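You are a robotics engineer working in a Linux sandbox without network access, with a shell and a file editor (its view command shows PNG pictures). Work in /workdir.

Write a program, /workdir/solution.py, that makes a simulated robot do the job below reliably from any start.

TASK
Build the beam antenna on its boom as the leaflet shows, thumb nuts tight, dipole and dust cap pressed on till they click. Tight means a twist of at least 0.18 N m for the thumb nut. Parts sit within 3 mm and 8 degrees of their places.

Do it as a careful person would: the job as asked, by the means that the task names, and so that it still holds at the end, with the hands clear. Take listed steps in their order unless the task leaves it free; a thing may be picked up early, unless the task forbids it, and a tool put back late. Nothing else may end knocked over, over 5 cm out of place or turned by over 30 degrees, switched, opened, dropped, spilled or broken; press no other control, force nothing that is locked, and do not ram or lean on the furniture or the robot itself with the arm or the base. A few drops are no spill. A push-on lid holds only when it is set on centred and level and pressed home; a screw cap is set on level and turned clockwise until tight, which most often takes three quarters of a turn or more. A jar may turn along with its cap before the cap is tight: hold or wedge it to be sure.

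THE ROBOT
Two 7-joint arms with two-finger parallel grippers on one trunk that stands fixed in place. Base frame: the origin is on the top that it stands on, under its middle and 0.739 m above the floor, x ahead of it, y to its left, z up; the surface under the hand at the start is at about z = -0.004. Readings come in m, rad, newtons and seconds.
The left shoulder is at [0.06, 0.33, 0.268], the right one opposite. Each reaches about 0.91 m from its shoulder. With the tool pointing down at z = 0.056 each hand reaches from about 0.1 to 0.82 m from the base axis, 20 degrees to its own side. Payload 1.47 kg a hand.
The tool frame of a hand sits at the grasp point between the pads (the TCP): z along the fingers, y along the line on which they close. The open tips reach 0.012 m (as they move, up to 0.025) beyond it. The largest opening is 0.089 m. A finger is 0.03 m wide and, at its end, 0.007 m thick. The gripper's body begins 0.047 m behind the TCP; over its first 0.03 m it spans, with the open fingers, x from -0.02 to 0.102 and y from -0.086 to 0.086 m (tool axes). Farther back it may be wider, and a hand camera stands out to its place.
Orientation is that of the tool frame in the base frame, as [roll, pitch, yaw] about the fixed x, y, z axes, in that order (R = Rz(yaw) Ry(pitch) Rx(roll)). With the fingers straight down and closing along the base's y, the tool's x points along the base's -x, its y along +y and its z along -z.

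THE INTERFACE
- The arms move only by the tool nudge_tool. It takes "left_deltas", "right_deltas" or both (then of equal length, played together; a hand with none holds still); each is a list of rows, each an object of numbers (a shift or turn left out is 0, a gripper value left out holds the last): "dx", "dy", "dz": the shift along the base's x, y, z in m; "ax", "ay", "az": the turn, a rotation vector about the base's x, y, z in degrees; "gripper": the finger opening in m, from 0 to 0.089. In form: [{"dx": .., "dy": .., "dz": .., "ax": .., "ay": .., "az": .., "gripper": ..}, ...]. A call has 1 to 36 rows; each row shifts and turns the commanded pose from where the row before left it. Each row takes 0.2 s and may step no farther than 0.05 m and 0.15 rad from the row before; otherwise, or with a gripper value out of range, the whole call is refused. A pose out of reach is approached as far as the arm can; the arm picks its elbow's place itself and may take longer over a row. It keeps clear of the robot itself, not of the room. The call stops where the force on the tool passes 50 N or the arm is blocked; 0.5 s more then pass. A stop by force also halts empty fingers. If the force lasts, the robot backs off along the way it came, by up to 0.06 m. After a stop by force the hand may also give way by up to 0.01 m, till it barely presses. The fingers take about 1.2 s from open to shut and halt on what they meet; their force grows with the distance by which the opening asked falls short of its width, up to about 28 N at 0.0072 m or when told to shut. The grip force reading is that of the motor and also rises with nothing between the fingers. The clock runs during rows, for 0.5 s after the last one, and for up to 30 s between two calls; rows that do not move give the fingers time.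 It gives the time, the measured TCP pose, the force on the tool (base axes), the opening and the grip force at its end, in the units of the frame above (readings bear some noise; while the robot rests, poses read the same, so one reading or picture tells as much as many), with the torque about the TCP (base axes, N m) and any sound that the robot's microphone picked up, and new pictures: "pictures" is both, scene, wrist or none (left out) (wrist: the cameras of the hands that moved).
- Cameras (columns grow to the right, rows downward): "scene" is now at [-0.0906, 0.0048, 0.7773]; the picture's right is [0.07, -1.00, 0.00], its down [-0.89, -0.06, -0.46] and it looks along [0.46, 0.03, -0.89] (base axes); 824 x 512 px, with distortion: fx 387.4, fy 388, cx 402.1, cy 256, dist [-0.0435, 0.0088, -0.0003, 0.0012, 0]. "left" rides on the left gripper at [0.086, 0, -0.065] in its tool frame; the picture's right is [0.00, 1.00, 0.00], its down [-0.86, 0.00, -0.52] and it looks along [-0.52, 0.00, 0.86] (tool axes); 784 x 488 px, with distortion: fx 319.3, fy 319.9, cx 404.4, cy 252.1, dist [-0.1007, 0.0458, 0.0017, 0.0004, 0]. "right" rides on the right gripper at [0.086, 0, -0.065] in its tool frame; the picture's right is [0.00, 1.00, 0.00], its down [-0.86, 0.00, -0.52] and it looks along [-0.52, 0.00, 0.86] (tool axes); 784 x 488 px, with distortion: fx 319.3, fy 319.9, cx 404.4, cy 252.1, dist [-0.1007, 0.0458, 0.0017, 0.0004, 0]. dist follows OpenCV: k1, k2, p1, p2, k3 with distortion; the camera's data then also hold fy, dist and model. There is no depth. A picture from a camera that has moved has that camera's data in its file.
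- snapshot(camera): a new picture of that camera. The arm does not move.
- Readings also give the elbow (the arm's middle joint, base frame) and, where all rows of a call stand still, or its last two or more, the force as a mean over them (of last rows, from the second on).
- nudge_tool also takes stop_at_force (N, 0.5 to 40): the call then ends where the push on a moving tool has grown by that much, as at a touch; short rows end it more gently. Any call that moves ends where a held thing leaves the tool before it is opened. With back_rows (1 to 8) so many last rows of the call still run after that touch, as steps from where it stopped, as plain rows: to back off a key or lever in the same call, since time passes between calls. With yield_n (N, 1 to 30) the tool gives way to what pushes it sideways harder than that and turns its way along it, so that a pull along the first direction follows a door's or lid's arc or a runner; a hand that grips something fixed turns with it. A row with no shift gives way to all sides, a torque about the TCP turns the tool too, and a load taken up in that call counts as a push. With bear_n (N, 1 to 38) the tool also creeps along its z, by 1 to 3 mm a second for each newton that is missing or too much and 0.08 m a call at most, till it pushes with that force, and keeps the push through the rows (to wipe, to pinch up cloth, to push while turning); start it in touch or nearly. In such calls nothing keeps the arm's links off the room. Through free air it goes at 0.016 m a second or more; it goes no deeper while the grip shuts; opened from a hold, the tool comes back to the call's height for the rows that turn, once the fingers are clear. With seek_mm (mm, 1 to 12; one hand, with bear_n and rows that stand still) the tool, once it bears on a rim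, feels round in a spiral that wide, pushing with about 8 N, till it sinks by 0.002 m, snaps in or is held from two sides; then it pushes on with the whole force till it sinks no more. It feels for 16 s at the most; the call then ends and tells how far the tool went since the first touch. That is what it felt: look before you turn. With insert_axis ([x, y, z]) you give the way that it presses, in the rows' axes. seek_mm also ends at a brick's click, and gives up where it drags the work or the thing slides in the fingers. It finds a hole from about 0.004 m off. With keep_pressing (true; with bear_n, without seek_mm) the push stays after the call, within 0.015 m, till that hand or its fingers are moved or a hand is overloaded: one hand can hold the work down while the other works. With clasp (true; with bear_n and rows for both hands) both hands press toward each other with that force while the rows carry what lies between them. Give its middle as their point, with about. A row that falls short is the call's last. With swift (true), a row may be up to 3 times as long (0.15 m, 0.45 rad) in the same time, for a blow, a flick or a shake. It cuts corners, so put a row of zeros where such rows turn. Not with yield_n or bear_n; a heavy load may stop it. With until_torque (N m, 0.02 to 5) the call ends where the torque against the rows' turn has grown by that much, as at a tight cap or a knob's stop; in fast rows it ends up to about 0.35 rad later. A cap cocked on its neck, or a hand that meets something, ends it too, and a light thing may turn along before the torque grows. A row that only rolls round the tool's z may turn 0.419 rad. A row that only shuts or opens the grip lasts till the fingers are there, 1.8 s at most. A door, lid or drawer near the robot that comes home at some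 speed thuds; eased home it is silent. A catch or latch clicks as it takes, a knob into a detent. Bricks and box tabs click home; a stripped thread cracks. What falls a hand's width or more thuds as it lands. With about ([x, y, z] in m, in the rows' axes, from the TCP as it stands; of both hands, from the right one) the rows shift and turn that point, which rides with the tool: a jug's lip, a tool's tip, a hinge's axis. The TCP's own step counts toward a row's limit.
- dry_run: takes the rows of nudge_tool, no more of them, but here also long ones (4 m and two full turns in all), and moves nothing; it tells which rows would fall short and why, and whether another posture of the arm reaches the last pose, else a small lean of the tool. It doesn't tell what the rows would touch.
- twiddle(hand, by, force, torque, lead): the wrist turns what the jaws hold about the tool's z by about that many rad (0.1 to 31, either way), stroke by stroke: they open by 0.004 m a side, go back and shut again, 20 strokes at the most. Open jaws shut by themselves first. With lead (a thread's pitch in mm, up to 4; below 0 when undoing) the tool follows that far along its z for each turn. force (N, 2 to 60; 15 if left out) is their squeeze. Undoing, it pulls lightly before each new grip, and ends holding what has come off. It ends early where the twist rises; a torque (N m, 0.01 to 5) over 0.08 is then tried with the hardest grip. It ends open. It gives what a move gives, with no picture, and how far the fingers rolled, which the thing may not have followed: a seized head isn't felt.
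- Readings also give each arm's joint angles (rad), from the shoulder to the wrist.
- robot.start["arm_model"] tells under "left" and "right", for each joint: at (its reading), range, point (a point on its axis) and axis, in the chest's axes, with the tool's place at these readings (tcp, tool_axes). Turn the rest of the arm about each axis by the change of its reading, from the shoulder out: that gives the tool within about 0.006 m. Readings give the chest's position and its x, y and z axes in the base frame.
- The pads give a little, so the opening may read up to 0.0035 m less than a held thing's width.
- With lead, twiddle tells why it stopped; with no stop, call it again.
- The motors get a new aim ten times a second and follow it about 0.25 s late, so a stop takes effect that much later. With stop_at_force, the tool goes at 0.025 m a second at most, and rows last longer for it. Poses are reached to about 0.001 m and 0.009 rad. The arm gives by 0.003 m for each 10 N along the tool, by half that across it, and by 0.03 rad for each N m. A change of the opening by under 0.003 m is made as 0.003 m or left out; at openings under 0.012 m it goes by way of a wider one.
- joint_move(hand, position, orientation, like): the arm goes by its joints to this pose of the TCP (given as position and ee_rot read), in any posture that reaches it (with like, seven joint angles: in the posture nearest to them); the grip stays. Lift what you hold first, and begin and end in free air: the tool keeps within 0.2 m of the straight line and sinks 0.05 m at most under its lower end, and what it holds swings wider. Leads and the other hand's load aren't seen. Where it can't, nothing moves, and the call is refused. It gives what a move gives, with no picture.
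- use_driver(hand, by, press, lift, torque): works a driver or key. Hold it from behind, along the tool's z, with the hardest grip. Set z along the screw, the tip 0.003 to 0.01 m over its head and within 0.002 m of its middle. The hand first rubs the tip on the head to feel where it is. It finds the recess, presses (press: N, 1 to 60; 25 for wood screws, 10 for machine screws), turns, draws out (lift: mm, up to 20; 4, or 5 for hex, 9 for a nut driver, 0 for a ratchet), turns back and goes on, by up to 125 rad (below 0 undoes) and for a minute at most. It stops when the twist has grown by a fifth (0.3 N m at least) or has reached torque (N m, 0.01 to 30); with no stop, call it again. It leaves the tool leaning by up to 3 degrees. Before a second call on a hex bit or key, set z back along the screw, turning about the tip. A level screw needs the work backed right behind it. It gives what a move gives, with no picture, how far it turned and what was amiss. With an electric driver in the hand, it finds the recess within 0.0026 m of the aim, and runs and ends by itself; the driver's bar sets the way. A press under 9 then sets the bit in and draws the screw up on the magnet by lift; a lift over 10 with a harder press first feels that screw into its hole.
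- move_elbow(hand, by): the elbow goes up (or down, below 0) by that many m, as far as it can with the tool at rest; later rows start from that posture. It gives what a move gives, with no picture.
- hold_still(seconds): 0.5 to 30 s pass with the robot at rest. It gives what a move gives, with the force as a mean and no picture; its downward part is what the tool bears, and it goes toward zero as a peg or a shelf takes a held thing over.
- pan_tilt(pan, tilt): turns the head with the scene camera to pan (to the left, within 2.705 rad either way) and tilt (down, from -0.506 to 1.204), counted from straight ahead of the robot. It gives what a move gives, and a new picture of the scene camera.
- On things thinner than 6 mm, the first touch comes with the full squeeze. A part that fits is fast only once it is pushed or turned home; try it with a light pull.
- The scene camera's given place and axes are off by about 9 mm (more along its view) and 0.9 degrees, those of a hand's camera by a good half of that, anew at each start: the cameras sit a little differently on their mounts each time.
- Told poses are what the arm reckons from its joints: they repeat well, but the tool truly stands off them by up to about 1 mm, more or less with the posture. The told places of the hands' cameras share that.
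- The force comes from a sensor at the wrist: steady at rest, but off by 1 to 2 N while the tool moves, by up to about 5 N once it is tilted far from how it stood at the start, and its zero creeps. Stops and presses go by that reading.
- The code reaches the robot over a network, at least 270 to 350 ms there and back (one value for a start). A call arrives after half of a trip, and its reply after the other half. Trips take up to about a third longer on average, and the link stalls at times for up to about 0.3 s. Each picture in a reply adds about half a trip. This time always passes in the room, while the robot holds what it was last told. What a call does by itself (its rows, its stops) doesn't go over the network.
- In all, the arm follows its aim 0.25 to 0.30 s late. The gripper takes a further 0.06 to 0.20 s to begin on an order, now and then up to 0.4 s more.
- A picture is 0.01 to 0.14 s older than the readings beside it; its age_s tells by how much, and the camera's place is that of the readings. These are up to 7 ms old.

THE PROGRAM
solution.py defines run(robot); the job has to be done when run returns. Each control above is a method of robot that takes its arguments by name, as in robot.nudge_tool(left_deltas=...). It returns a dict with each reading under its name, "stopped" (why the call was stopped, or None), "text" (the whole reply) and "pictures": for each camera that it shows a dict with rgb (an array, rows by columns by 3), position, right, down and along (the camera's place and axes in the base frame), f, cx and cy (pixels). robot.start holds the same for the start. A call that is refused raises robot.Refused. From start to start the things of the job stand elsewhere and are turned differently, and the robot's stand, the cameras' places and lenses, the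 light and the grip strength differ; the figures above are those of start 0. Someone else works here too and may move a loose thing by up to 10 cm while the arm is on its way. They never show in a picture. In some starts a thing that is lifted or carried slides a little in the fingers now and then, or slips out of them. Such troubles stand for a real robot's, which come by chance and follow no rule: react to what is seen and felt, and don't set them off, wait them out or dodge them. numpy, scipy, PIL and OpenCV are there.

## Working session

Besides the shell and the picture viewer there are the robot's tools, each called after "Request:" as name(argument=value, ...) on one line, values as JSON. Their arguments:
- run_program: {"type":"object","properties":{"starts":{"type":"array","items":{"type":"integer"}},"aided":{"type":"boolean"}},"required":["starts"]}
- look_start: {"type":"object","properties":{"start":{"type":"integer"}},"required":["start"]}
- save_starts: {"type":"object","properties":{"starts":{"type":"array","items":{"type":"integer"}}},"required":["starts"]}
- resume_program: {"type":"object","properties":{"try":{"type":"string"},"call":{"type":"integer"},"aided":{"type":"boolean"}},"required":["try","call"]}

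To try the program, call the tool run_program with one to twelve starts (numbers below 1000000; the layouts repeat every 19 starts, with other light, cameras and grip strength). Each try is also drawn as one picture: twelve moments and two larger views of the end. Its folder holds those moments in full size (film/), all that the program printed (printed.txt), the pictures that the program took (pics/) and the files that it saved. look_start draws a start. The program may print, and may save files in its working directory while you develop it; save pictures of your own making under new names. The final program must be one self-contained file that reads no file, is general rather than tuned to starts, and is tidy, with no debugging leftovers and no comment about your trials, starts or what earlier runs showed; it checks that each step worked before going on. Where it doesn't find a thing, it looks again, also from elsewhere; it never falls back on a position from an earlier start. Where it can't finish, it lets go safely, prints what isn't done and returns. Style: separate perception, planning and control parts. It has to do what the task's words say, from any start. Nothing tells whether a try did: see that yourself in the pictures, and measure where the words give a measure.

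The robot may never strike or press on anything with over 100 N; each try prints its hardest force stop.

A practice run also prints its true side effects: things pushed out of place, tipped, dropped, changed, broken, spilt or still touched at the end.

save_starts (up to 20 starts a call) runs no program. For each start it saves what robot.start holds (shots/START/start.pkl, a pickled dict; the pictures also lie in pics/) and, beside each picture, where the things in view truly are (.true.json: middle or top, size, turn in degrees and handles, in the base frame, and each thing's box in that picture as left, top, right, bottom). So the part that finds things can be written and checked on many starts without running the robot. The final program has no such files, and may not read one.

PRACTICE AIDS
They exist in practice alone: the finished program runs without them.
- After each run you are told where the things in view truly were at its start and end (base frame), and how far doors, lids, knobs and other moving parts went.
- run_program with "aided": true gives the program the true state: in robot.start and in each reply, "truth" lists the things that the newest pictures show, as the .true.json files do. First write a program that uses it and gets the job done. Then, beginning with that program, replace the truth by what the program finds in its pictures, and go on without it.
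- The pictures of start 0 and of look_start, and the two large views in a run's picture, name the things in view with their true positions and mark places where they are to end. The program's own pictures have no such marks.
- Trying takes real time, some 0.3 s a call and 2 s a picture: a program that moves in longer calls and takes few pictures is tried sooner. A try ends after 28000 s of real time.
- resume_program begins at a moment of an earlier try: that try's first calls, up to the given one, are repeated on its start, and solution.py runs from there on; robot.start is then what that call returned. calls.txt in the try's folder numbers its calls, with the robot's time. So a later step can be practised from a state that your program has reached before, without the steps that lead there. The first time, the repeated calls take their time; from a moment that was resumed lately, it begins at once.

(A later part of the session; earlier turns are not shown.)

```bash
cd /workdir && cat dev/build.sh && cat dev/x_225r.py && cat src/h_job.py
```

```text
#!/bin/bash
# build.sh [final | experiment-file]
cd /workdir
if [ "$1" = final ]; then cat src/*.py > solution.py; else
{ echo "import os; os.environ['OMP_NUM_THREADS']=os.environ['OPENBLAS_NUM_THREADS']='1'"; cat src/*.py; sed -e '/^exec(HOOKS)/{r dev/hooks.py' -e 'd}' dev/debug.py; [ -n "$1" ] && cat dev/$1.py; } > solution.py; fi
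python -m py_compile solution.py && rm -rf __pycache__ && wc -l solution.py
def experiment(robot):
    st=dict(pickle.load(open('/workdir/shots/0/start.pkl','rb'))); st.update(robot.start); st.update(robot.hold_still(seconds=1))
    st['pictures']={c:robot.snapshot(camera=c)['pictures'][c] for c in ('scene','left','right')}
    class F: start=st; Refused=robot.Refused
    j=Job(F); j.link.robot=robot
    for h in j.hands: h.grip(WIDE_OPEN)
    j.hands[0].shift(0.06*Z)
    j.link.readings['pictures']={'scene':j.link.picture('scene')}
    j.set_up(); j.scout.bench.built+=SEATS[:4]
    for s in SEATS[4:6]: j.build(s)
    j.finish()


# ======================================================================
# The job
# ======================================================================

class Scout:
    """Takes the cameras where they are needed, and keeps the bench's record."""

    def __init__(self, link, hands):
        self.link, self.hands = link, hands
        self.bench = None
        self.head_mount = np.eye(4)

    def head_view(self, picture):
        view = View(picture, self.head_mount)
        for hand in self.hands:
            view.cover(*hand.balls())
        return view

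    def head_views(self):
        for pan in (0, -0.5, 0.5):
            self.link.call("pan_tilt", pan=pan, tilt=1.08)
            self.link.call("hold_still", seconds=0.5)
            yield self.head_view(self.link.picture("scene"))

    def set_up(self):
        """Finds the boom and the furniture, measures the hand cameras' mounts, and surveys the bench."""
        for view in itertools.chain([self.head_view(self.link.readings["pictures"]["scene"])], self.head_views()):
            boom = find_boom(view)
            if boom is not None:
                break
        else:
            raise Trouble("the boom was not found")
        self.bench = Bench(levelled(boom), [hand.arm.shoulder for hand in self.hands])
        self._find_furniture([view])
        for hand in self.hands:
            hand.bench = self.bench
        for hand in self.hands:
            hand.other.park()
            close_views = self._calibrate(hand)
            self.bench.frame = self.bench.boom = hand.boom
            level_on_boom(view, hand.boom)
            self._find_furniture([view] + close_views)
            self.sweep(hand)
        self.head_mount = inverse(view.told) @ view.pose

    def _find_furniture(self, views):
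        boom = self.bench.boom
        self.bench.leaflet = find_flat(views, LEAFLET, boom @ pose([-0.02, 0.24, 0]), (0.15, 0.15))
        self.bench.board = find_flat(views, BOARD, boom @ pose([0.33, 0.02, 0]), (0.12, 0.12))

    def _calibrate(self, hand):
        """Measures the hand camera's mount and the boom; gives the views that this took."""
        target = apply(self.bench.boom, 0.05 * Z)
        outward = heading(target - hand.arm.shoulder)
        views, tools = [], []
        for around, lean, distance in ((-135, 10, 0.24), (-60, 0, 0.22), (0, 25, 0.26), (60, 5, 0.2), (135, 15, 0.24),
                                       (90, 20, 0.3), (30, 10, 0.3), (-30, 10, 0.3), (-90, 20, 0.3)):
            postures = hand.planner().looks_from(target, hand.camera, outward + around * DEG, lean * DEG, distance)
            with contextlib.suppress(Trouble):
                hand.travel(postures)
                views.append(hand.view())
                tools.append(hand.pose)
            if len(views) >= 5:
                hand.mount, hand.boom, merit = calibrate(views, tools, hand.opening, self.bench.boom)
                if merit > 1 - 0.05 * len(views):
                    return views
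        raise Trouble(f"the {hand.side} camera does not show the boom clearly")

    def look(self, hand, postures):
        hand.travel(postures)
        top = TopView(hand.view(), self.bench)
        self.bench.note(top)
        return top

    def sweep(self, hand, targets=((0.08, -0.14), (0.12, 0.12), (0.4, 0.14), (0.4, -0.12))):
        """Looks over the hand's own half of the bench."""
        side = -np.sign(hand.arm.shoulder[1])
        for x, y in targets:
            with contextlib.suppress(Trouble):
                self.look(hand, hand.planner().overviews(apply(self.bench.frame, [side * x, y, 0]), hand.camera))

    def ready(self, hand):
        hand.other.park()
        if hand.kind is None and hand.opening < WIDE_OPEN - 4 * MM:
            hand.grip(WIDE_OPEN)

    def _searches(self):
        """Looks ever farther afield."""
        yield
        for view in self.head_views():
            self.bench.note(TopView(view, self.bench))
            yield
        near = (0.05, -0.12), (0.25, 0), (0.05, 0.1)
        far = (0.42, 0.22), (0.45, -0.05), (0.45, -0.3), (0.15, -0.3)
        for targets in (near, far):
            for hand in self.hands:
                self.ready(hand)
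                self.sweep(hand, targets)
                yield

    def locate(self, kind):
        """Finds a loose part; gives the hand that is near it, its pose and that hand's views of it."""
        empty = []
        for round_, _ in enumerate(self._searches()):
            for _ in range(4):
                likely = [s for s in self.bench.loose if s.kind is kind and s.votes > 0.8 - 0.11 * round_
                          and not any(s.is_at(kind, place) for place in empty)]
                if not likely:
                    break
                spot = max(likely, key=lambda s: s.votes).place
                hand = min(self.hands, key=lambda h: length(h.arm.shoulder - spot[:3, 3]))
                found = self.examine(hand, kind, spot)
                if found:
                    self._note_rack(spot, found[1])
                    return hand, *found
                self.bench.loose = [s for s in self.bench.loose if not s.is_at(kind, spot)]
                empty.append(spot)
        raise Trouble(f"no loose {kind.name} was found")

    def _note_rack(self, spot, views):
        around = self.bench.frame @ pose([-0.35, 0, 0], turn(10 * DEG * Z))
        if length(spot[:3, 3] - around[:3, 3]) < 0.3:
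            rack, merit = find_rack(views, around)
            if merit > 0.28:
                self.bench.rack = rack

    def examine(self, hand, kind, spot):
        """The pose of the part near a spot, seen from two sides, and those views; None if there is none."""
        self.ready(hand)
        distances = (0.23, 0.28) if kind.long else (0.17, 0.21, 0.26)
        eyes, seen = [], []
        for _ in range(6):
            postures = hand.planner().looks(spot[:3, 3], 0.025, hand.camera, distances, eyes)
            if not postures or len(eyes) > len(seen) + 1:
                break
            top = self.look(hand, postures)
            eyes.append(top.view.eye)
            near = [(length(place[:2, 3] - spot[:2, 3]), suits, place) for place, suits in top.spots(kind)]
            far, suits, place = min(near, key=lambda n: n[0] - 0.1 * n[1], default=(np.inf, 0, None))
            if far > (0.15 if suits > 0.2 else 0.06):
                continue
            if far > (0.06 if kind.long else 0.025):
                eyes, seen = eyes[-1:] if far < 0.06 else [], []
            spot = place
            if far < 0.06:
                seen.append((top.view, spot[:3, 3]))
            if len(seen) > 1:
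                views, points = zip(*seen[-2:])
                middle = meeting_point(views, points, spot[:3, 3])
                place, merit = identify(views, kind, pose(middle, spot[:3, :3]), self.bench)
                least = min(support([view], kind.shape, place) for view in views)
                if merit > max(0.75 - 0.06 * len(seen), 0.48) and least > 0.3:
                    return place, list(views)
        return None

    def look_again(self, hand, kind, place, views):
        """The part's pose with one more view, which must not show that it has gone from where it lay."""
        views.append(hand.view(length(place[:3, 3] - (hand.pose @ hand.camera)[:3, 3])))
        if place[2, 3] < self.bench.level + 0.05:
            views[-1].blocked |= box_pixels(views[-1], self.bench.boom_boxes())
        if len(edge_votes(views[-1:], kind.shape, place)) < 25:
            return place
        if best_fit(views[-1:], kind.shape, [place], leeway(1, 1.5), (7, 5, 3, 2))[1] > 0.28:
            return refine(views, kind.shape, place)
        if hand.other.kind:
            return place
        self.bench.note(TopView(views[-1], self.bench))
        raise Trouble(f"the {kind.name} has been moved")

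    def _boom_view(self, hand, view, mask_built):
        parts = [(seat.kind, hand.boom @ seat.place) for seat in self.bench.built if mask_built]
        for kind, place in parts + ([(hand.kind, hand.part)] if hand.kind else []):
            view.blocked |= view.silhouette(kind.shape.pieces, place, 4)
        return view

    def boom_in(self, hand, view, seat):
        """The boom as this close view has it; None if it is no longer where it was."""
        boom, merit = follow_boom([self._boom_view(hand, view, True)], hand.boom, 0)
        shift = step_between(hand.boom @ seat.place, boom @ seat.place)[:3]
        return boom if merit > 0.35 and length(shift) < 2.5 * MM else None

    def find_boom_again(self, hand):
        views = []
        for _ in range(4):
            eyes = [view.eye for view in views]
            hand.travel(hand.planner().looks(apply(hand.boom, 0.13 * Z), 0.01, hand.camera, (0.24, 0.3), eyes))
            views.append(self._boom_view(hand, hand.view(), False))
            boom, merit = follow_boom(views[-3:], hand.boom, 0.12)
            if len(views) > 1 and merit > 0.4:
                hand.other.boom = boom @ inverse(hand.boom) @ hand.other.boom
                hand.boom = self.bench.boom = boom
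                return
        raise Trouble("the boom was not found again")

    def on_seat(self, hand, seat):
        """How far above its seat the part stands, seen from where the hand is; None if it does not show there."""
        place = hand.boom @ seat.place
        guesses = [shifted(place, height * Z) for height in np.arange(0, seat.rest + 3 * MM, 2 * MM)]
        stiffness = leeway((0.2, 0.2, 2), (0.3, 0.3, 2))
        found, merit = best_fit([hand.view()], seat.kind.shape, guesses, stiffness, (6, 4, 3, 2, 2))
        return found[2, 3] - place[2, 3] if merit > 0.3 else None

    def near_seat(self, hand, seat):
        """The pose of a part on or near its seat, seen from two sides, and those views; None if there is none."""
        self.ready(hand)
        place, views = hand.boom @ seat.place, []
        for _ in range(2):
            target = place[:3, 3] + 0.01 * Z
            hand.travel(hand.planner().looks(target, 0, hand.camera, (0.2, 0.25), [view.eye for view in views]))
            views.append(hand.view())
        guesses = [place @ pose(height * Z, turn(angle * DEG * Z))
                   for height in np.arange(0, seat.entry + MM, 4 * MM) for angle in (0, -6, 6, -15, 15)]
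        found, merit = best_fit(views, seat.kind.shape, guesses, leeway((1, 1, 3), 4), (7, 5, 3, 2, 2))
        return (found, views) if merit > 0.3 else None


class Handler:
    """Picks parts up, passes them from hand to hand and lays them down."""

    def __init__(self, scout):
        self.scout, self.bench = scout, scout.bench

    def fetch(self, kind, shunned=None):
        """Finds such a part and picks it up; gives the hand, which is the better placed one unless that is shunned."""
        hand, place, views = self.scout.locate(kind)
        self.bench.forget(kind, place)
        cost, other_cost = self._plan(hand, kind, place)[0], np.inf
        if cost > 2.5 or hand is shunned:
            other_cost = self._plan(hand.other, kind, place, hand.parked_balls())[0]
        hemmed_in = min(cost, other_cost) == np.inf or len(self.bench.failed_grips) > 2
        if hemmed_in or is_awkward(kind, min(cost, other_cost)):
            remedies = (self._slide_out, self._swing_boom)[::1 if hand.setbacks < 3 else -1]
            if any(remedy(hand, kind, place) for remedy in remedies):
                self.bench.failed_grips = []
                raise Trouble(f"the {kind.name} had to be brought into the open")
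        if hemmed_in:
            self.bench.doubt_around(place)
        if other_cost + 5 * (hand.other is shunned) < cost + 5 * (hand is shunned) - 1:
            hand = hand.other
            place, views = self.scout.examine(hand, kind, place) or (place, views)
        self.pick(hand, kind, place, views)
        return hand

    def _within_easy_reach(self, kind, place):
        return any(not is_awkward(kind, self._plan(hand, kind, place, hand.other.parked_balls())[0])
                   for hand in self.scout.hands)

    def _slide_out(self, near_hand, kind, place):
        """Slides a hemmed-in part to within easy reach, from behind or by its top; gives whether there is a way."""
        slides = [shift for shift in free_slides(kind, place, self.bench)
                  if self._within_easy_reach(kind, shifted(place, shift))]
        for on_top, hand, shift in itertools.product((False, True), (near_hand, near_hand.other), slides):
            plan = self._plan_shove(hand, kind, place, shift, on_top)
            if plan:
                self.bench.expect(kind, place)
                gone = self._shove(hand, *plan, shift, on_top)
                self.bench.forget(kind, place)
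                self.bench.expect(kind, shifted(place, gone))
                return True
        return False

    def _swing_boom(self, hand, kind, place):
        """Pushes an end of the boom a little aside, if the part lies under it; gives whether it has done so."""
        along, across, height = apply(inverse(hand.boom), place[:3, 3])
        as_it_stood = length(step_between(self.bench.frame, hand.boom)[3:]) < 3 * DEG
        if not (as_it_stood and 0.11 < abs(along) < 0.21 and abs(across) < 0.035 and height < 0.03):
            return False
        way = -np.sign(across) * hand.boom[:3, 1]
        beside = apply(hand.boom, [np.sign(along) * 0.194, 0, 0.053 + tip_reach(0)]) - 0.032 * way
        tools = [pose(beside, tool_axes(-Z, closing)) for closing in (way, -way)]
        planner = hand.planner(0, hand.other.parked_balls())
        for _, i, posture in planner.ranked(tools, [0, 0], MM):
            start = planner.backed_off(posture, 0.08 * Z, MM)
            if start is not None:
                self.bench.expect(kind, place)
                self._shove(hand, tools[i], start, 0.052 * way, force=18)
                self.scout.find_boom_again(hand)
                return True
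        return False

    @staticmethod
    def _plan_shove(hand, kind, place, shift, on_top):
< truncated lines 302-447 >
...as the grip allows."""
        kind, opening = hand.kind, hand.width + 10 * MM
        near = hand.arm.shoulder * [1, 0 if for_other else 0.4, 0] + 0.2 * X
        options = laying_poses(kind, hand.held, opening, self.bench, near)
        planner = hand.planner(opening)
        tools = [place @ inverse(hand.held) for place, _ in options]
        for _, i, posture in planner.ranked(tools, [cost for _, cost in options], 3 * MM)[:40] if options else ():
            start = planner.backed_off(posture, 0.05 * Z, 3 * MM)
            if start is not None:
                break
        else:
            raise Trouble(f"there is no place to lay the {kind.name} down")
        hand.travel([start])
        hand.move(shifted(tools[i], 6 * MM * Z), 3 * MM, stop_at_force=4)
        hand.move(shifted(tools[i], -8 * MM * Z), MM, stop_at_force=3)
        hand.release(opening)
        hand.shift(-0.02 * tools[i][:3, 2] + 0.03 * Z, 0.01)
        self.bench.expect(kind, options[i][0])


class Fitter:
    """Sets held parts on the boom and makes them fast."""

    def __init__(self, scout, handler):
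        self.scout, self.handler, self.link = scout, handler, scout.link

    @staticmethod
    def _stances(hand, tools, opening, rise):
        """Ranked postures from which the tool can go straight down to one of the poses."""
        planner = hand.planner(opening)
        ranked = planner.ranked(tools, np.zeros(len(tools)), -0.5 * MM)[:6]
        starts = [planner.backed_off(posture, rise * Z, -MM) for _, _, posture in ranked]
        return [start for start in starts if start is not None]

    def stances(self, hand, seat):
        """Postures from which the part, as it is held, can be lowered onto its seat."""
        places = seat.kind.alikes(seat.place)
        tools = [shifted(hand.boom @ place @ inverse(hand.held), seat.rest * Z) for place in places]
        return self._stances(hand, tools, hand.width + 4 * MM, seat.entry - seat.rest + 0.03)

    def _measure_anew(self, hand):
        hand.shift(0.04 * Z)
        self.scout.find_boom_again(hand)

    def _present(self, hand, seat, stances):
        """Brings the held part just short of its mate; gives the seat's height."""
        hand.travel(stances)
        place = min(seat.kind.alikes(seat.place), key=lambda p: length(step_between(hand.boom @ p, hand.part)[3:]))
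        hand.approach(shifted(hand.boom @ place @ inverse(hand.held), (seat.entry + 16 * MM) * Z))
        seen = self.scout.boom_in(hand, self.handler.inspect(hand, 0.15), seat)
        if seen is None:
            self._measure_anew(hand)
            raise Trouble("the boom has been moved")
        goal = stepped(hand.boom, step_between(hand.boom, seen) / 2) @ place
        hand.approach(shifted(goal @ inverse(hand.held), (seat.entry + 4 * MM) * Z))
        return goal[2, 3]

    @staticmethod
    def _dab(hand, free, floor):
        """Goes down until the part bears or is at the floor's height; gives the push and the way gone."""
        push, sunk = np.zeros(3), 0
        while push[2] < 3.5 and hand.part[2, 3] > floor:
            push, sunk = hand.feel(-2 * MM * Z) - free, sunk + 2 * MM
            if hand.has_lost_part() or sunk > 0.03:
                raise Trouble(f"the {hand.kind.name} does not go down")
        return push, sunk

    @staticmethod
    def _held_back(hand, free, way):
        """Goes up by the way, unless a light pull shows that the part has caught; gives whether it has."""
        return any((hand.feel(2 * MM * Z) - free)[2] < -3.2 for _ in range(round(way / (2 * MM))))

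    def _find_hole(self, hand, seat, height, free):
        """Dabs the part on its mate, here and there, until it sinks in; gives the push on it.

        A nut is turned a little at each dab, and counts as in only once its thread has caught.
        """
        start, aim, threaded = hand.pose, np.zeros(2), seat.kind is NUTS
        search = HoleSearch(hand.part[:3, 3] - (start @ hand.camera)[:3, 3])
        outward = unit((start[:3, 3] - hand.arm.shoulder) * [1, 1, 0])
        floor = height + seat.entry - (8 if threaded else 4.5) * MM
        for _ in range(20):
            push, sunk = self._dab(hand, free, floor)
            if hand.part[2, 3] <= floor and not threaded:
                return push
            at = hand.pose[:2, 3] - start[:2, 3]
            if threaded:
                hand.spin_part(-22 * DEG)
            if self._held_back(hand, free, max(sunk, 6 * MM)):
                return self._dab(hand, free, floor)[0]
            if threaded:
                hand.spin_part(22 * DEG)
            search.missed(aim, at, push + 0.3 * push[2] * outward)
            before, aim = aim, search.next_aim()
            hand.feel(np.r_[aim - before, 0])
        self._measure_anew(hand)
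        raise Trouble(f"the {seat.name} does not find its mate")

    def set_on(self, hand, seat, stances):
        """Lowers the held part onto its mate until it bears, and lets go; a push fit is first pressed in the grip."""
        height = self._present(hand, seat, stances)
        free = hand.feel()
        self.link.sounds = ""
        push = self._find_hole(hand, seat, height, free)
        if seat.kind is not NUTS:
            push = self._lower(hand, free, push, height + seat.deepest)
            if hand.part[2, 3] > height + seat.rest + 4 * MM:
                raise Trouble(f"the {seat.name} does not go down")
        if seat.kind in PUSH_FITS:
            push = self._press(hand, free, push, 36 if seat.kind.long else 26, hand.pose[2, 3] - 2 * MM)
        self._relax(hand, free, push)
        hand.release(hand.width + 12 * MM)

    @staticmethod
    def _lower(hand, free, push, floor):
        """Lets the part down along its mate until it bears or is at the floor's height; gives the push on it."""
        hand.ease(free, push)
        if hand.part[2, 3] > floor + 8 * MM:
            hand.shift((floor + 4 * MM - hand.part[2, 3]) * Z, 2 * MM, stop_at_force=6)
        push = hand.ease(free, hand.feel() - free)
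        for _ in range(12):
            if push[2] > 3 or hand.part[2, 3] < floor:
                break
            step = MM if hand.part[2, 3] < floor + MM else 2 * MM
            push = hand.ease(free, hand.feel(-step * Z) - free, 3)
        return push

    def clicked(self):
        """Whether the part has been heard to go home more often than to come off."""
        heard = self.link.sounds.count
        return heard("snap") + heard("click") > heard("pop")

    def _press(self, hand, free, push, most, floor):
        """Presses harder and harder until there is a click, the push is at its most or the tool at the floor."""
        for _ in range(25):
            if self.clicked() or push[2] > most or hand.pose[2, 3] < floor:
                break
            push = hand.feel(-2 * MM * Z) - free
            push = hand.ease(free, push, 3.5 + 0.1 * push[2])
        return push

    @staticmethod
    def _relax(hand, free, push):
        for _ in range(14):
            if push[2] < 4:
                break
            push = hand.ease(free, hand.feel((2 if push[2] > 8 else 1) * MM * Z) - free, 4)

    def _go_over(self, hand, seat, tips, opening, rise):
        """Sets the empty hand upright over a seat, with the finger tips this far above the part's place."""
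        reach = tip_reach(min(opening, 0.03)) + tips
        now = hand.pose
        upright = pose(apply(hand.boom @ seat.place, reach * Z), align(now[:3, 2], -Z) @ now[:3, :3])
        shift, twist = hand.offset(upright)
        if length(shift[:2]) > 5 * MM or length(twist) > 5 * DEG or abs(hand.opening - opening) > 5 * MM:
            hand.shift(-0.04 * now[:3, 2], 0.01)
            hand.grip(opening)
            tools = [pose(upright[:3, 3], downward(azimuth * DEG)) for azimuth in range(0, 360, 30)]
            hand.travel(self._stances(hand, tools, opening, rise))
            upright = pose(upright[:3, 3], levelled(hand.pose)[:3, :3])
        if length(hand.offset(upright)[0]) > 3 * MM:
            hand.approach(upright)
        hand.settle(upright)

    def press_home(self, hand, seat):
        """Presses on the part's top with the shut fingers until it clicks."""
        top = seat.kind.shape.corners[:, 2].max()
        self._go_over(hand, seat, top + seat.rest + 5 * MM, 0, 0.02)
        free = hand.feel()
        push = self._press(hand, free, np.zeros(3), 42, hand.pose[2, 3] - seat.rest - 9 * MM)
        self._relax(hand, free, push)
        hand.shift(0.01 * Z)
        hand.grip(0.05)

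    def screw_down(self, hand, seat):
        """Turns a nut down its stud until the twist is well over what counts as tight."""
        torque = 0.26
        for _ in range(7):
            height = self.scout.on_seat(hand, seat)
            if height is None:
                raise Trouble(f"the {seat.name} does not show on its stud")
            self._go_over(hand, seat, max(height, 0) + NUTS.tips + MM, 38 * MM, 0.03)
            stopped = self.link.call("twiddle", hand=hand.side, by=31, force=15, torque=torque, lead=1.0)["stopped"]
            if stopped and "torque asked" in stopped:
                return
            if stopped:
                torque = max(torque - 0.02, 0.21)
        raise Trouble(f"the {seat.name} does not get tight")

    def fasten(self, hand, seat):
        if seat.kind is NUTS:
            self.screw_down(hand, seat)
        elif seat.kind in PUSH_FITS and not self.clicked():
            self.press_home(hand, seat)
        hand.shift(-0.045 * hand.pose[:3, 2], 0.01)
        if seat.kind in PUSH_FITS and not self.clicked():
            raise Trouble(f"the {seat.name} did not click")


class Job:
    """Goes through the leaflet's steps, and tries each again where something has gone wrong."""

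    def __init__(self, robot):
        self.link = Link(robot)
        self.hands = left, right = Hand(self.link, "left"), Hand(self.link, "right")
        left.other, right.other = right, left
        self.scout = Scout(self.link, self.hands)
        self.handler = self.fitter = None

    def set_up(self):
        self.scout.set_up()
        self.handler = Handler(self.scout)
        self.fitter = Fitter(self.scout, self.handler)

    def _holder(self):
        return next((hand for hand in self.hands if hand.kind), None)

    def _hold_ready(self, seat):
        """Gets the part into a hand that can set it on its seat; gives that hand and its postures for it."""
        shunned = None
        for _ in range(7):
            hand = self._holder() or self.handler.fetch(seat.kind, shunned)
            if hand.makeshift:
                self.handler.put_down(hand)
                continue
            while hand.holds_by_end() or hand.holds_from_below():
                hand = self.handler.pass_on(hand)
            stances = hand.holds_well() and self.fitter.stances(hand, seat)
            if stances:
                return hand, stances
            if hand.holds_well(8 * DEG):
                shunned = hand
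            self.handler.put_down(hand, for_other=hand is shunned)
        raise Trouble(f"the {seat.kind.name} cannot be brought upright to its seat")

    def _sits(self, hand, seat, slack):
        """Whether the part stands at most so far over its seat. One that sits askew is picked up again."""
        height = self.scout.on_seat(hand, seat)
        if height is not None and height < slack:
            return True
        found = self.scout.near_seat(hand, seat)
        if found is None:
            return False
        off = step_between(hand.boom @ seat.place, found[0])
        if off[2] < slack and length(off[3:5 if seat.kind.spins == 0 else 6]) < 7 * DEG:
            return True
        if seat.kind is not NUTS:
            self.handler.pick(hand, seat.kind, *found)
        return False

    def build(self, seat):
        setter, mishaps, troubles = None, 0, []
        for attempt in range(16):
            for hand in self.hands:
                hand.setbacks = attempt
            try:
                if mishaps >= 2 and self._holder():
                    mishaps = 0
                    self.handler.put_down(self._holder())
                    setter = None
                if setter is None or self._holder() or not self._sits(setter, seat, seat.entry + 2 * MM):
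                    setter, stances = self._hold_ready(seat)
                    self.fitter.set_on(setter, seat, stances)
                self.fitter.fasten(setter, seat)
                if self._sits(setter, seat, 2.5 * MM):
                    self.scout.bench.built.append(seat)
                    return
            except Trouble as trouble:
                self._recover()
                troubles.append(str(trouble))
                if troubles.count(troubles[-1]) > 5:
                    raise
                print(f"{trouble}; trying again")
                mishaps = mishaps + 1 if self._holder() else 0
        raise Trouble(f"the {seat.name} could not be fitted")

    def _note_loss(self, hand):
        """If the hand has lost its part, notes where that may have fallen."""
        if hand.has_lost_part():
            self.scout.bench.expect(hand.kind, pose([*hand.part[:2, 3], self.scout.bench.level + 0.01]))
            hand.release(hand.width + 8 * MM)

    def _recover(self):
        """Takes the hands off whatever they are near."""
        self.link.call("hold_still", seconds=1)
        for hand in self.hands:
            self._note_loss(hand)
            hand.shift(hand.planner().retreat(), 4 * MM, stop_at_force=8)
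            self._note_loss(hand)

    def _let_go(self, hand):
        """Lays the held part down; where no free spot is in reach, on whatever is under the parked hand."""
        for attempt in range(3):
            hand.setbacks = attempt
            with contextlib.suppress(Trouble):
                self._recover()
                if hand.kind:
                    self.handler.put_down(hand)
                return
        with contextlib.suppress(Trouble):
            hand.park()
        hand.shift((self.scout.bench.level - hand.pose[2, 3]) * Z, 0.01, stop_at_force=3)
        hand.release(hand.width + 10 * MM)
        hand.shift(0.05 * Z)

    def finish(self):
        """Lays down what is still held, and takes the hands away from the work."""
        for hand in self.hands:
            with contextlib.suppress(Trouble):
                if hand.kind:
                    self._let_go(hand)
            with contextlib.suppress(Trouble):
                hand.park()


def run(robot):
    job = Job(robot)
    left_to_do = list(SEATS)
    try:
        job.set_up()
        for seat in SEATS:
            job.build(seat)
            left_to_do.remove(seat)
    except Exception as trouble:  # Whatever ends the job, the hands still have to let go and clear off.
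        print(f"Stopped: {trouble}.")
    if job.scout.bench:
        job.finish()
    print("Not done: " + ", ".join(seat.name for seat in left_to_do) if left_to_do else "The antenna is built.")
```

```bash
cd /workdir && sed -n 675,760p runs/050_start235/calls.txt | cut -c1-150; wc -l runs/050_start235/calls.txt; ls runs/050_start235
```

```text
675 1723.6 s nudge_tool
676 1725.1 s nudge_tool
677 1726.6 s nudge_tool
678 1727.9 s hold_still
679 1728.2 s snapshot
680 1730.2 s nudge_tool
681 1731.2 s nudge_tool
682 1734.1 s nudge_tool
683 1735.4 s hold_still
684 1735.8 s snapshot
685 1737.8 s joint_move
686 1739.8 s hold_still
687 1741.2 s nudge_tool
688 1742.4 s nudge_tool
689 1743.5 s nudge_tool
690 1744.8 s hold_still
691 1745.1 s snapshot
692 1747.3 s nudge_tool
693 1749.4 s joint_move
694 1750.7 s hold_still
695 1751.1 s snapshot
696 1754.3 s joint_move
697 1755.6 s hold_still
698 1755.9 s snapshot
699 1759.8 s joint_move
700 1761.1 s hold_still
701 1761.4 s snapshot
702 1764.1 s joint_move
703 1765.4 s hold_still
704 1765.8 s snapshot
705 1770.4 s joint_move
706 1771.8 s hold_still
707 1772.1 s snapshot
708 1778.9 s joint_move
709 1780.3 s hold_still
710 1780.6 s snapshot
711 1786.0 s joint_move
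712 1787.3 s hold_still
713 1787.6 s snapshot
714 1793.5 s joint_move
715 1795.4 s joint_move
716 1796.7 s hold_still
717 1797.0 s snapshot
718 1801.6 s joint_move
719 1802.9 s hold_still
720 1803.3 s snapshot
721 1806.6 s joint_move
722 1808.0 s hold_still
723 1808.3 s snapshot
724 1814.4 s joint_move
725 1815.7 s hold_still
726 1816.0 s snapshot
727 1821.3 s joint_move
728 1822.6 s hold_still
729 1822.9 s snapshot
730 1831.0 s joint_move
731 1832.3 s hold_still
732 1832.7 s snapshot
733 1837.8 s joint_move
734 1839.2 s hold_still
735 1839.5 s snapshot
736 1846.4 s joint_move
737 1847.7 s hold_still
738 1848.1 s snapshot
739 1850.7 s joint_move
740 1852.0 s hold_still
741 1852.3 s snapshot
742 1855.2 s joint_move
743 1856.5 s joint_move
744 1857.9 s hold_still
745 1858.2 s snapshot
746 1862.8 s joint_move
747 1865.9 s joint_move
748 1867.2 s hold_still
749 1867.5 s snapshot
750 1873.1 s joint_move
751 1875.9 s joint_move
752 1877.3 s hold_still
753 1877.6 s snapshot
754 1883.4 s joint_move
755 1886.2 s joint_move
756 1887.8 s joint_move
757 1889.2 s hold_still
758 1889.5 s snapshot
759 1895.0 s joint_move
760 1898.6 s joint_move
2142 runs/050_start235/calls.txt
calls.txt
film.png
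printed.txt
solution.py
```

```bash
cd /workdir && cat src/d_scene.py
```

```text
def find_boom(view):
    """The boom ahead of the robot, from the head camera; None if it does not show."""
    ahead = pose([0.35, 0, -4 * MM], turn(-np.pi / 2 * Z))
    boom, merit = scan(view, BOOM, ahead, (0.15, 0.3), 8 * MM, 27 * DEG, 3 * DEG)
    return fit_pose([view], BOOM, boom, leeway((10, 10, 1), (0.1, 0.1, 3)), (5, 3, 2, 2)) if merit > 0.45 else None


def level_on_boom(view, boom):
    """Corrects the head camera's pose so that it sees the boom where it is known to be."""
    seen, _ = scan(view, BOOM, boom, (0.064, 0.064), 4 * MM, 4.5 * DEG, 1.5 * DEG)
    seen = fit_pose([view], BOOM, seen, leeway(10, (0.3, 0.3, 2)), (4, 3, 2, 2))
    view.pose = boom @ inverse(seen) @ view.pose


def find_flat(views, shape, around, spans):
    """A large thing that stands level on the bench near a pose."""
    guesses = [scan(view, shape, around, spans, 6 * MM, 15 * DEG, 2.5 * DEG)[0] for view in views]
    return best_fit(views, shape, guesses, leeway((6, 6, 0.1), (0.01, 0.01, 3)), (12, 8, 6, 4, 3, 2))[0]


def follow_boom(views, boom, span):
    """The boom after it may have been shifted by up to the span."""
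    guesses = [boom]
    for view in views if span else ():
        rough, _ = scan(view, BOOM, boom, (span, span), 6 * MM, 20 * DEG, 2 * DEG)
        guesses.append(scan(view, BOOM, rough, (8 * MM, 8 * MM), 2 * MM, 2 * DEG, DEG)[0])
    return best_fit(views, BOOM, guesses, leeway((3, 3, 0.05), (0.01, 0.01, 1)), (10, 7, 4, 3, 2, 2))


def find_rack(views, around):
    """The wooden rack for the long parts, near a pose, and how well the views bear it out."""
    guesses = [scan(view, RACK, around, (0.18, 0.1), 5 * MM, 33 * DEG, 3 * DEG)[0] for view in views]
    return best_fit(views, RACK, guesses, leeway((6, 6, 0.1), (0.01, 0.01, 3)), (8, 6, 4, 3, 2))
```

```bash
cd /workdir && cat dev/debug.py dev/hooks.py dev/replay.py dev/callpics.py; cat src/f_seats.py
```

```text
# ---- debug ----
import os, pickle, time, traceback, functools
cv2.setNumThreads(1)
np.set_printoptions(precision=2, suppress=True, linewidth=170)
def show(p): return '[%s | %s]'%(' '.join('%.1f'%v for v in p[:3,3]*1000),' '.join('%.1f'%v for v in Rotation.from_matrix(p[:3,:3]).as_euler('xyz',degrees=True)))
class D: log=None; n=0; t=0; truth=[]; out=None; job=None; calls=[]
def say(*a):
    line='%3d %4.0f '%(D.n,D.t)+' '.join(str(x) for x in a)
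    if D.out: D.out.write(line+'\n'); D.out.flush()
    else: _print(line)
def _slim(r):
    r=dict(r); r['pictures']={c:{k:v for k,v in p.items() if k!='rgb'} for c,p in (r.get('pictures') or {}).items()}; return r
def _fmt(v):
    if isinstance(v,np.ndarray) and v.shape==(4,4): return show(v)
    if isinstance(v,(float,np.floating)): return '%.4g'%v
    if isinstance(v,(Kind,Seat)): return v.name[:18]
    if isinstance(v,Hand): return v.side
    if isinstance(v,Grip): return 'grip(w%.0f lean%.0f c%.1f)'%(v.width/MM,angle_between(v.tool[:3,2],-Z)/DEG,v.cost)
    if isinstance(v,tuple): return ' '.join(_fmt(x) for x in v)
    if isinstance(v,(bool,np.bool_,str,int)): return str(v)
    return ''
_call=Link.call
def _logged(self,name,**a):
    try: r=_call(self,name,**a)
    except Trouble as e:
        D.n+=1
        if D.log: pickle.dump((name,a,str(e)),D.log); D.log.flush()
        say('REFUSED',str(e)[:200]); raise
    D.n+=1; D.t=r.get('time_s',D.t)
    if r.get('truth'): D.truth=r['truth']
    if D.log: pickle.dump((name,a,_slim(r)),D.log); D.log.flush()
    extra=[l for l in r['text'].split('\n') if l and not l.startswith(('left','right','time_s','chest','head','Picture','picture'))]
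    if name in('nudge_tool','twiddle','joint_move','hold_still') and (r.get('stopped') or name=='twiddle' or 'bear_n' in a or r.get('heard')):
        h=a.get('hand') or ('left' if 'left_deltas' in a else 'right')
        say('   >',name,{k:v for k,v in a.items() if 'deltas' not in k and k not in('position','like','orientation','hand','insert_axis')},'z%.1f'%(r[h+'_position'][2]*1000),'F',r[h+'_force'],' | '.join(extra)[:260])
    return r
Link.call=_logged
def trace(owner,name,before=False):
    f=getattr(owner,name,None) if owner else globals().get(name)
    if f is None: return
    @functools.wraps(f)
    def g(*a,**k):
        if before: say('##',name,_fmt(a))
        try: r=f(*a,**k)
        except Trouble as e: say('!!',name,_fmt(a),'TROUBLE',e); raise
        if not before: say(name,_fmt(a),'->',_fmt(r))
        return r
    if owner: setattr(owner,name,g)
    else: globals()[name]=g
def true_near(kind,p):
    T=[x for x in D.truth if x['name'].endswith(kind.name)]
    if not T: return ''
    x=min(T,key=lambda x:length(np.array(x['centre'])-p[:3,3]))
    return 'err %s yaw %s tilt %s'%(((p[:3,3]-x['centre'])*1000).round(1),x.get('yaw'),x.get('tilt'))
exec(HOOKS)
_run=run
def run(robot):
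    if type(robot).__name__ not in ('Replay','Sim'):
        D.log=open('log.pkl','wb'); D.out=open('trace.txt','w'); pickle.dump(('start',{},_slim(robot.start)),D.log)
    D.truth=robot.start.get('truth',[])
    t=time.process_time()
    try: (globals().get('experiment') or _run)(robot)
    except Exception: say(traceback.format_exc())
    say('END cpu %.0f'%(time.process_time()-t))
    if D.log: print(' '*3000)
KINDS=[SADDLES,NUTS,CAPS,DIPOLES]+ELEMENTS
def wrapm(owner,name):
    def deco(g):
        f=getattr(owner,name) if owner else globals()[name]
        h=lambda *a,**k: g(f,*a,**k)
        if owner: setattr(owner,name,staticmethod(h) if isinstance(owner.__dict__[name],staticmethod) else h)
        else: globals()[name]=h
    return deco
_print=print
def print(*a,**k): say('PRINT',*a) if D.out and str(a[0]).strip() else _print(*a,**k)
@wrapm(Job,'__init__')
def _(f,self,robot): f(self,robot); D.job=self
@wrapm(None,'calibrate')
def _(f,views,*a): r=f(views,*a); say('calibrate',_fmt(r)); return r
for o,n in ((Handler,'put_down'),(Handler,'pass_on'),(Fitter,'press_home'),(Scout,'find_boom_again'),(Scout,'near_seat'),(Handler,'_swing_boom')): trace(o,n,True)
@wrapm(Handler,'_plan_shove')
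def _(f,hand,kind,place,shift,on_top):
    r=f(hand,kind,place,shift,on_top)
    if r: say('## shove',hand.side,on_top,(shift/MM).round(),r[0][:3,2].round(2))
    return r
@wrapm(None,'identify')
def _(f,views,kind,spot,bench):
    p,m=f(views,kind,spot,bench); record('identify',kind,[getattr(v,'n',0) for v in views],spot,p); say('identify',kind.name,show(p),'%.2f'%m,true_near(kind,p)); return p,m
@wrapm(Hand,'view')
def _(f,self,*a): v=f(self,*a); v.n=D.n; return v
@wrapm(Scout,'examine')
def _(f,self,hand,kind,spot):
    r=f(self,hand,kind,spot)
    if not r: say('EMPTY',kind.name,show(spot))
    return r
@wrapm(Scout,'on_seat')
def _(f,self,hand,seat):
    r=f(self,hand,seat); say('on_seat',None if r is None else round(r/MM,1),true_near(seat.kind,shifted(hand.boom@seat.place,(r or 0)*Z))); return r
@wrapm(Handler,'_take')
def _(f,self,hand,kind,place,views,grip,opening,start):
    say('take',hand.side,_fmt(grip),'slant %.0f'%(angle_between((place@grip.tool)[:3,2],-Z)/DEG),'spare %.0f'%((opening-grip.width)/MM)); return f(self,hand,kind,place,views,grip,opening,start)
def record(*a):
    if D.log: _P(open('rec.pkl','ab')).dump((D.n,)+a)
@wrapm(Handler,'inspect')
def _(f,hand,*a):
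    b=hand.held; v=f(hand,*a); record('inspect',hand.kind,b,hand.held)
    d=np.r_[(hand.held[:3,3]-b[:3,3])/MM,turn_vector(hand.held[:3,:3]@b[:3,:3].T)/DEG][[0,2,4]]
    say('inspect'+' SLID'*bool(abs(d).max()>1),d.round(1),'sup %.2f'%support([v],hand.kind.shape,hand.part),'open %.1f'%(hand.opening/MM),true_near(hand.kind,hand.part)); return v
@wrapm(Scout,'boom_in')
def _(f,self,hand,view,seat):
    r=f(self,hand,view,seat); D.seen=r
    if r is None: say('BOOM not seen')
    return r
@wrapm(Fitter,'_find_hole')
def _(f,self,hand,seat,*a):
    r=f(self,hand,seat,*a); S=hand.boom@seat.place
    say('hole: part',(apply(inverse(S),hand.part[:3,3])/MM).round(1),'seen',(apply(inverse(S),(D.seen@seat.place)[:3,3])/MM).round(1),'cam',(S[:3,:3].T@hand.pose[:3,0]).round(1),'F',r.round(1)); return r
@wrapm(HoleSearch,'missed')
def _(f,self,aim,at,push): say('   miss',aim/MM,(at/MM).round(1),push.round(1)); f(self,aim,at,push)
class _P(pickle.Pickler):
    def persistent_id(s,o):
        if isinstance(o,Kind): return ('K',KINDS.index(o))
        if isinstance(o,Seat): return ('S',SEATS.index(o))
        if isinstance(o,Sighting): return ('G',(KINDS.index(o.kind),o.place.tolist(),float(o.votes)))
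        if isinstance(o,(Hand,Link,Bench,Arm,View,Scout,Handler,Fitter)): return ('X',0)
class _U(pickle.Unpickler):
    def persistent_load(s,p): return KINDS[p[1]] if p[0]=='K' else SEATS[p[1]] if p[0]=='S' else Sighting(KINDS[p[1][0]],np.array(p[1][1]),p[1][2]) if p[0]=='G' else Ellipsis
def _objs(j): return [j.scout,j.scout.bench,*j.hands]
def dump(job):
    if D.log: _P(open('state%d.pkl'%D.n,'wb')).dump([dict(o.__dict__) for o in _objs(job)])
@wrapm(Job,'build')
def _(f,self,seat): say('## build',seat.name); dump(self); return f(self,seat)
def revive(robot,run,call):
    d='/workdir/runs/'+run; S=_U(open(f'{d}/state{call}.pkl','rb')).load(); D.n=call
    class F: start=dict(pickle.load(open('/workdir/shots/0/start.pkl','rb'))); Refused=robot.Refused
    j=Job(F); j.link.robot=robot; j.link.readings.update(robot.start)
    j.scout.bench=Bench(S[1]['boom'],S[1]['shoulders'])
    for o,st in zip(_objs(j),S): o.__dict__.update({k:v for k,v in st.items() if v is not Ellipsis and k!='hands'})
    for h in j.hands: h.bench=j.scout.bench; h.arm=Arm(robot.start['arm_model'][h.side],np.array(j.link.readings['chest position']))
    j.handler=Handler(j.scout); j.fitter=Fitter(j.scout,j.handler)
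    if type(robot).__name__!='Replay': j.link.call('hold_still',seconds=0.5)
    return j
@wrapm(Handler,'pick')
def _(f,self,hand,kind,place,views):
    p0=Handler._plan
    def pl(*a):
        r=p0(*a)
        if r[1] and len(r[1])>3 and r[1][3][1].any(): say('WAYOUT',[(x/MM).round().tolist() for x in r[1][3]])
        return r
    self._plan=pl
    try: return f(self,hand,kind,place,views)
    finally: del self._plan
# from replay import *; R=play('012_start3', stop=call_no, exp=None)  -> runs current src against logged replies
from lib import *
import lib
exec(open('/workdir/dev/debug.py').read().replace('exec(HOOKS)',open('/workdir/dev/hooks.py').read()),lib.__dict__)
from lib import *
def rundir(n): return sorted(glob.glob(f'/workdir/runs/{n}'+('' if '_start' in n else '*')))[0]
def load(n):
    f=open(rundir(n)+'/log.pkl','rb'); L=[]
    while True:
        try: L.append(pickle.load(f))
        except EOFError: return L
def withrgb(n,L,i):
    ids=sorted({int(os.path.basename(f).split('_')[0]) for f in glob.glob(rundir(n)+'/pics/*.png')}); k=sum(1 for l in L[:i] if not isinstance(l[2],str) and l[2]['pictures'])
    r=dict(L[i][2]); r['pictures']={c:dict(p,rgb=cv2.imread(f'{rundir(n)}/pics/{ids[k]:03d}_{c}.png')[...,::-1]) for c,p in r['pictures'].items()}; return r
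class Halt(BaseException): pass
class Replay:
    class Refused(Exception): pass
    def __init__(s,n,stop): s.n=n; s.L=load(n); s.i=0; s.stop=stop; s.start=withrgb(n,s.L,0)
    def __getattr__(s,name):
        def f(**a):
            s.i+=1
            if s.i>=len(s.L) or s.i>s.stop: raise Halt('end')
            if s.L[s.i][0]!=name: raise Halt(f'diverged at {s.i}: {name} vs {s.L[s.i][0]}')
            if isinstance(s.L[s.i][2],str): raise s.Refused(s.L[s.i][2])
            return withrgb(s.n,s.L,s.i)
        return f
def play(n,stop=10**9,exp=None,quiet=0):
    if exp: exec(open(f'/workdir/dev/{exp}.py').read(),lib.__dict__)
    R=Replay(n,stop); D.n=0; frames={}
    say0=lib.say; lib.say=lambda *a: say0(*a) if D.n>=quiet else None
    try: lib.run(R)
    except Halt as e:
        print('HALT',e); tb=e.__traceback__
        while tb: frames[tb.tb_frame.f_code.co_name]=dict(tb.tb_frame.f_locals); tb=tb.tb_next
    lib.say=say0
    return D.job,frames
def state(n,call=None):
    fs=sorted(glob.glob(rundir(n)+'/state*.pkl'),key=lambda f:int(f.split('state')[-1][:-4]))
    if call is not None: fs=[f for f in fs if int(f.split('state')[-1][:-4])<=call] or fs[:1]
    return lib._U(open(fs[-1],'rb')).load()
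class Shot:
    """hand view at snapshot call i, with tool pose, opening and truth"""
    def __init__(s,n,i,L=None):
        L=L or load(n); S=state(n,i); r=withrgb(n,L,i); s.side=side=list(r['pictures'])[0]
        H=S[2 if side=='left' else 3]; s.boom=H['boom']; s.view=View(r['pictures'][side],H['mount']); s.truth=r.get('truth',[])
        j=i
        while isinstance(L[j][2],str) or side+'_position' not in L[j][2]: j-=1
        q=L[j][2]; s.tool=pose(q[side+'_position'],Rotation.from_euler('xyz',q[side+'_ee_rot']).as_matrix()); s.opening=q[side+'_opening']
        s.view.blocked=s.view.silhouette([c*MM for c,_ in finger_pieces(s.opening)],s.tool,4)
    def true(s,name):
        x=min([x for x in s.truth if x['name'].endswith(name)],key=lambda x:length(x['centre']-s.tool[:3,3])); return pose(x['centre'],turn(x['yaw']*DEG*Z)),x['tilt']
def recs(n):
    f=open(rundir(n)+'/rec.pkl','rb'); R=[]
    while True:
        try: R.append(lib._U(f).load())
        except EOFError: return R
def tpose(x): return pose(x['centre'],turn(x['yaw']*DEG*Z)@turn((np.pi if x['tilt']>170 else 0)*X))
def at(n,call):
    L=load(n); st=max(int(f.split('state')[-1][:-4]) for f in glob.glob(rundir(n)+'/state*.pkl') if int(f.split('state')[-1][:-4])<=call)
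    R=Replay(n,10**9); R.i=call
    for l in L[1:call+1]:
        if not isinstance(l[2],str): R.start.update({k:v for k,v in l[2].items() if k!='pictures'})
    return revive(R,os.path.basename(rundir(n)),st)
def why(P,q):
    m,r,l=P.arm.balls(q[None],P.on_tool); O=P.bench.obstacles()
    g=np.array([box_distance([o],m[0])-r-8*MM*(l<7)+9*(l<3) for o in O]); i,k=np.unravel_index(g.argmin(),g.shape); return 'obst %d %s ball %d link %d gap %.1f'%(i,O[i][0][:3,3].round(2),k,l[k],g.min()/MM)
def pic(n,i,sc=0.6):
    L=load(n)
    while L[i][0]!='snapshot': i-=1
    im=np.ascontiguousarray(list(withrgb(n,L,i)['pictures'].values())[0]['rgb']); im=cv2.resize(im,None,fx=sc,fy=sc,interpolation=cv2.INTER_AREA)
    return cv2.putText(im,f'{n[4:]}:{i}',(3,14),0,.45,(255,255,0))
# callpics.py RUN_startN a b [RUN a b ...] : pictures taken in these calls -> /tmp/m.png
from replay import *
ims=[]; A=sys.argv[1:]
for n,a,b in zip(A[::3],A[1::3],A[2::3]):
    L=load(n)
    for i in range(int(a),int(b)+1):
        if not isinstance(L[i][2],str) and L[i][2]['pictures']:
            for c,p in withrgb(n,L,i)['pictures'].items():
                ims.append(cv2.putText(cv2.resize(p['rgb'][...,::-1],(522,325),interpolation=cv2.INTER_AREA),f'{n} {i} {c}',(3,14),0,.5,(0,255,255)))
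while len(ims)%3: ims.append(0*ims[0])
cv2.imwrite('/tmp/m.png',np.vstack([np.hstack(ims[i:i+3]) for i in range(0,len(ims),3)]))


class Seat:
    """Where a part belongs, in the boom's axes.

    Measured up from there, entry is where the part first meets its mate, rest is where it may be let go,
    and deepest is how far the hand follows it down.
    """

    def __init__(self, kind, along, height, entry, rest, deepest):
        self.kind, self.place = kind, pose(np.array([along, 0, height]) * MM)
        self.entry, self.rest, self.deepest = entry * MM, rest * MM, deepest * MM
        self.name = f"{kind.name} {along + 194} mm from the red end"


SEATS = ([Seat(SADDLES, x, 73.7, 26, 6, 3.8) for x in STUD_PLACES]
         + [Seat(kind, x, 84, 16, 5.5, 5.4) for kind, x in zip(ELEMENTS, STUD_PLACES)]
         + [Seat(NUTS, x, 95, 8, 6, 3.5) for x in STUD_PLACES]
         + [Seat(DIPOLES, SOCKET_PLACE, 95, 9, 2, -4), Seat(CAPS, SOCKET_PLACE, 111.9, 9.6, 1, -4)])


class HoleSearch:
    """Keeps the odds of where a hole lies, as level offsets of the tool from its first aim."""

    def __init__(self, sight):
        self.spots = np.mgrid[-22:23, -22:23].reshape(2, -1).T * 0.2 * MM
        self.aims = np.mgrid[-4:5, -4:5].reshape(2, -1).T * MM
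        along = self.spots @ unit(sight[:2])
        self.odds = (1 + (length(self.spots) ** 2 - 0.6 * along ** 2) / (1.2 * MM) ** 2) ** -2.5

    def missed(self, aim, at, push):
        """The part stood up at this offset; on a bevel, the push points toward the hole."""
        toward = self.spots - at
        far = length(toward)
        slant = np.clip(length(push[:2]) / max(push[2], 1) - 0.35, 0, 0.4) / 0.4
        self.odds *= np.where(far < 0.7 * MM, 0.03, np.where(far < 1.1 * MM, 0.5, 1))
        self.odds *= np.where(length(self.spots - aim) < 0.6 * MM, 0.5, 1)
        self.odds *= 1 + 12 * slant * (far < 1.8 * MM) * (unit(toward) @ unit(push[:2]) > 0.5)

    def next_aim(self):
        return self.aims[((length(self.aims[:, None] - self.spots) < 0.8 * MM) @ self.odds).argmax()]
```

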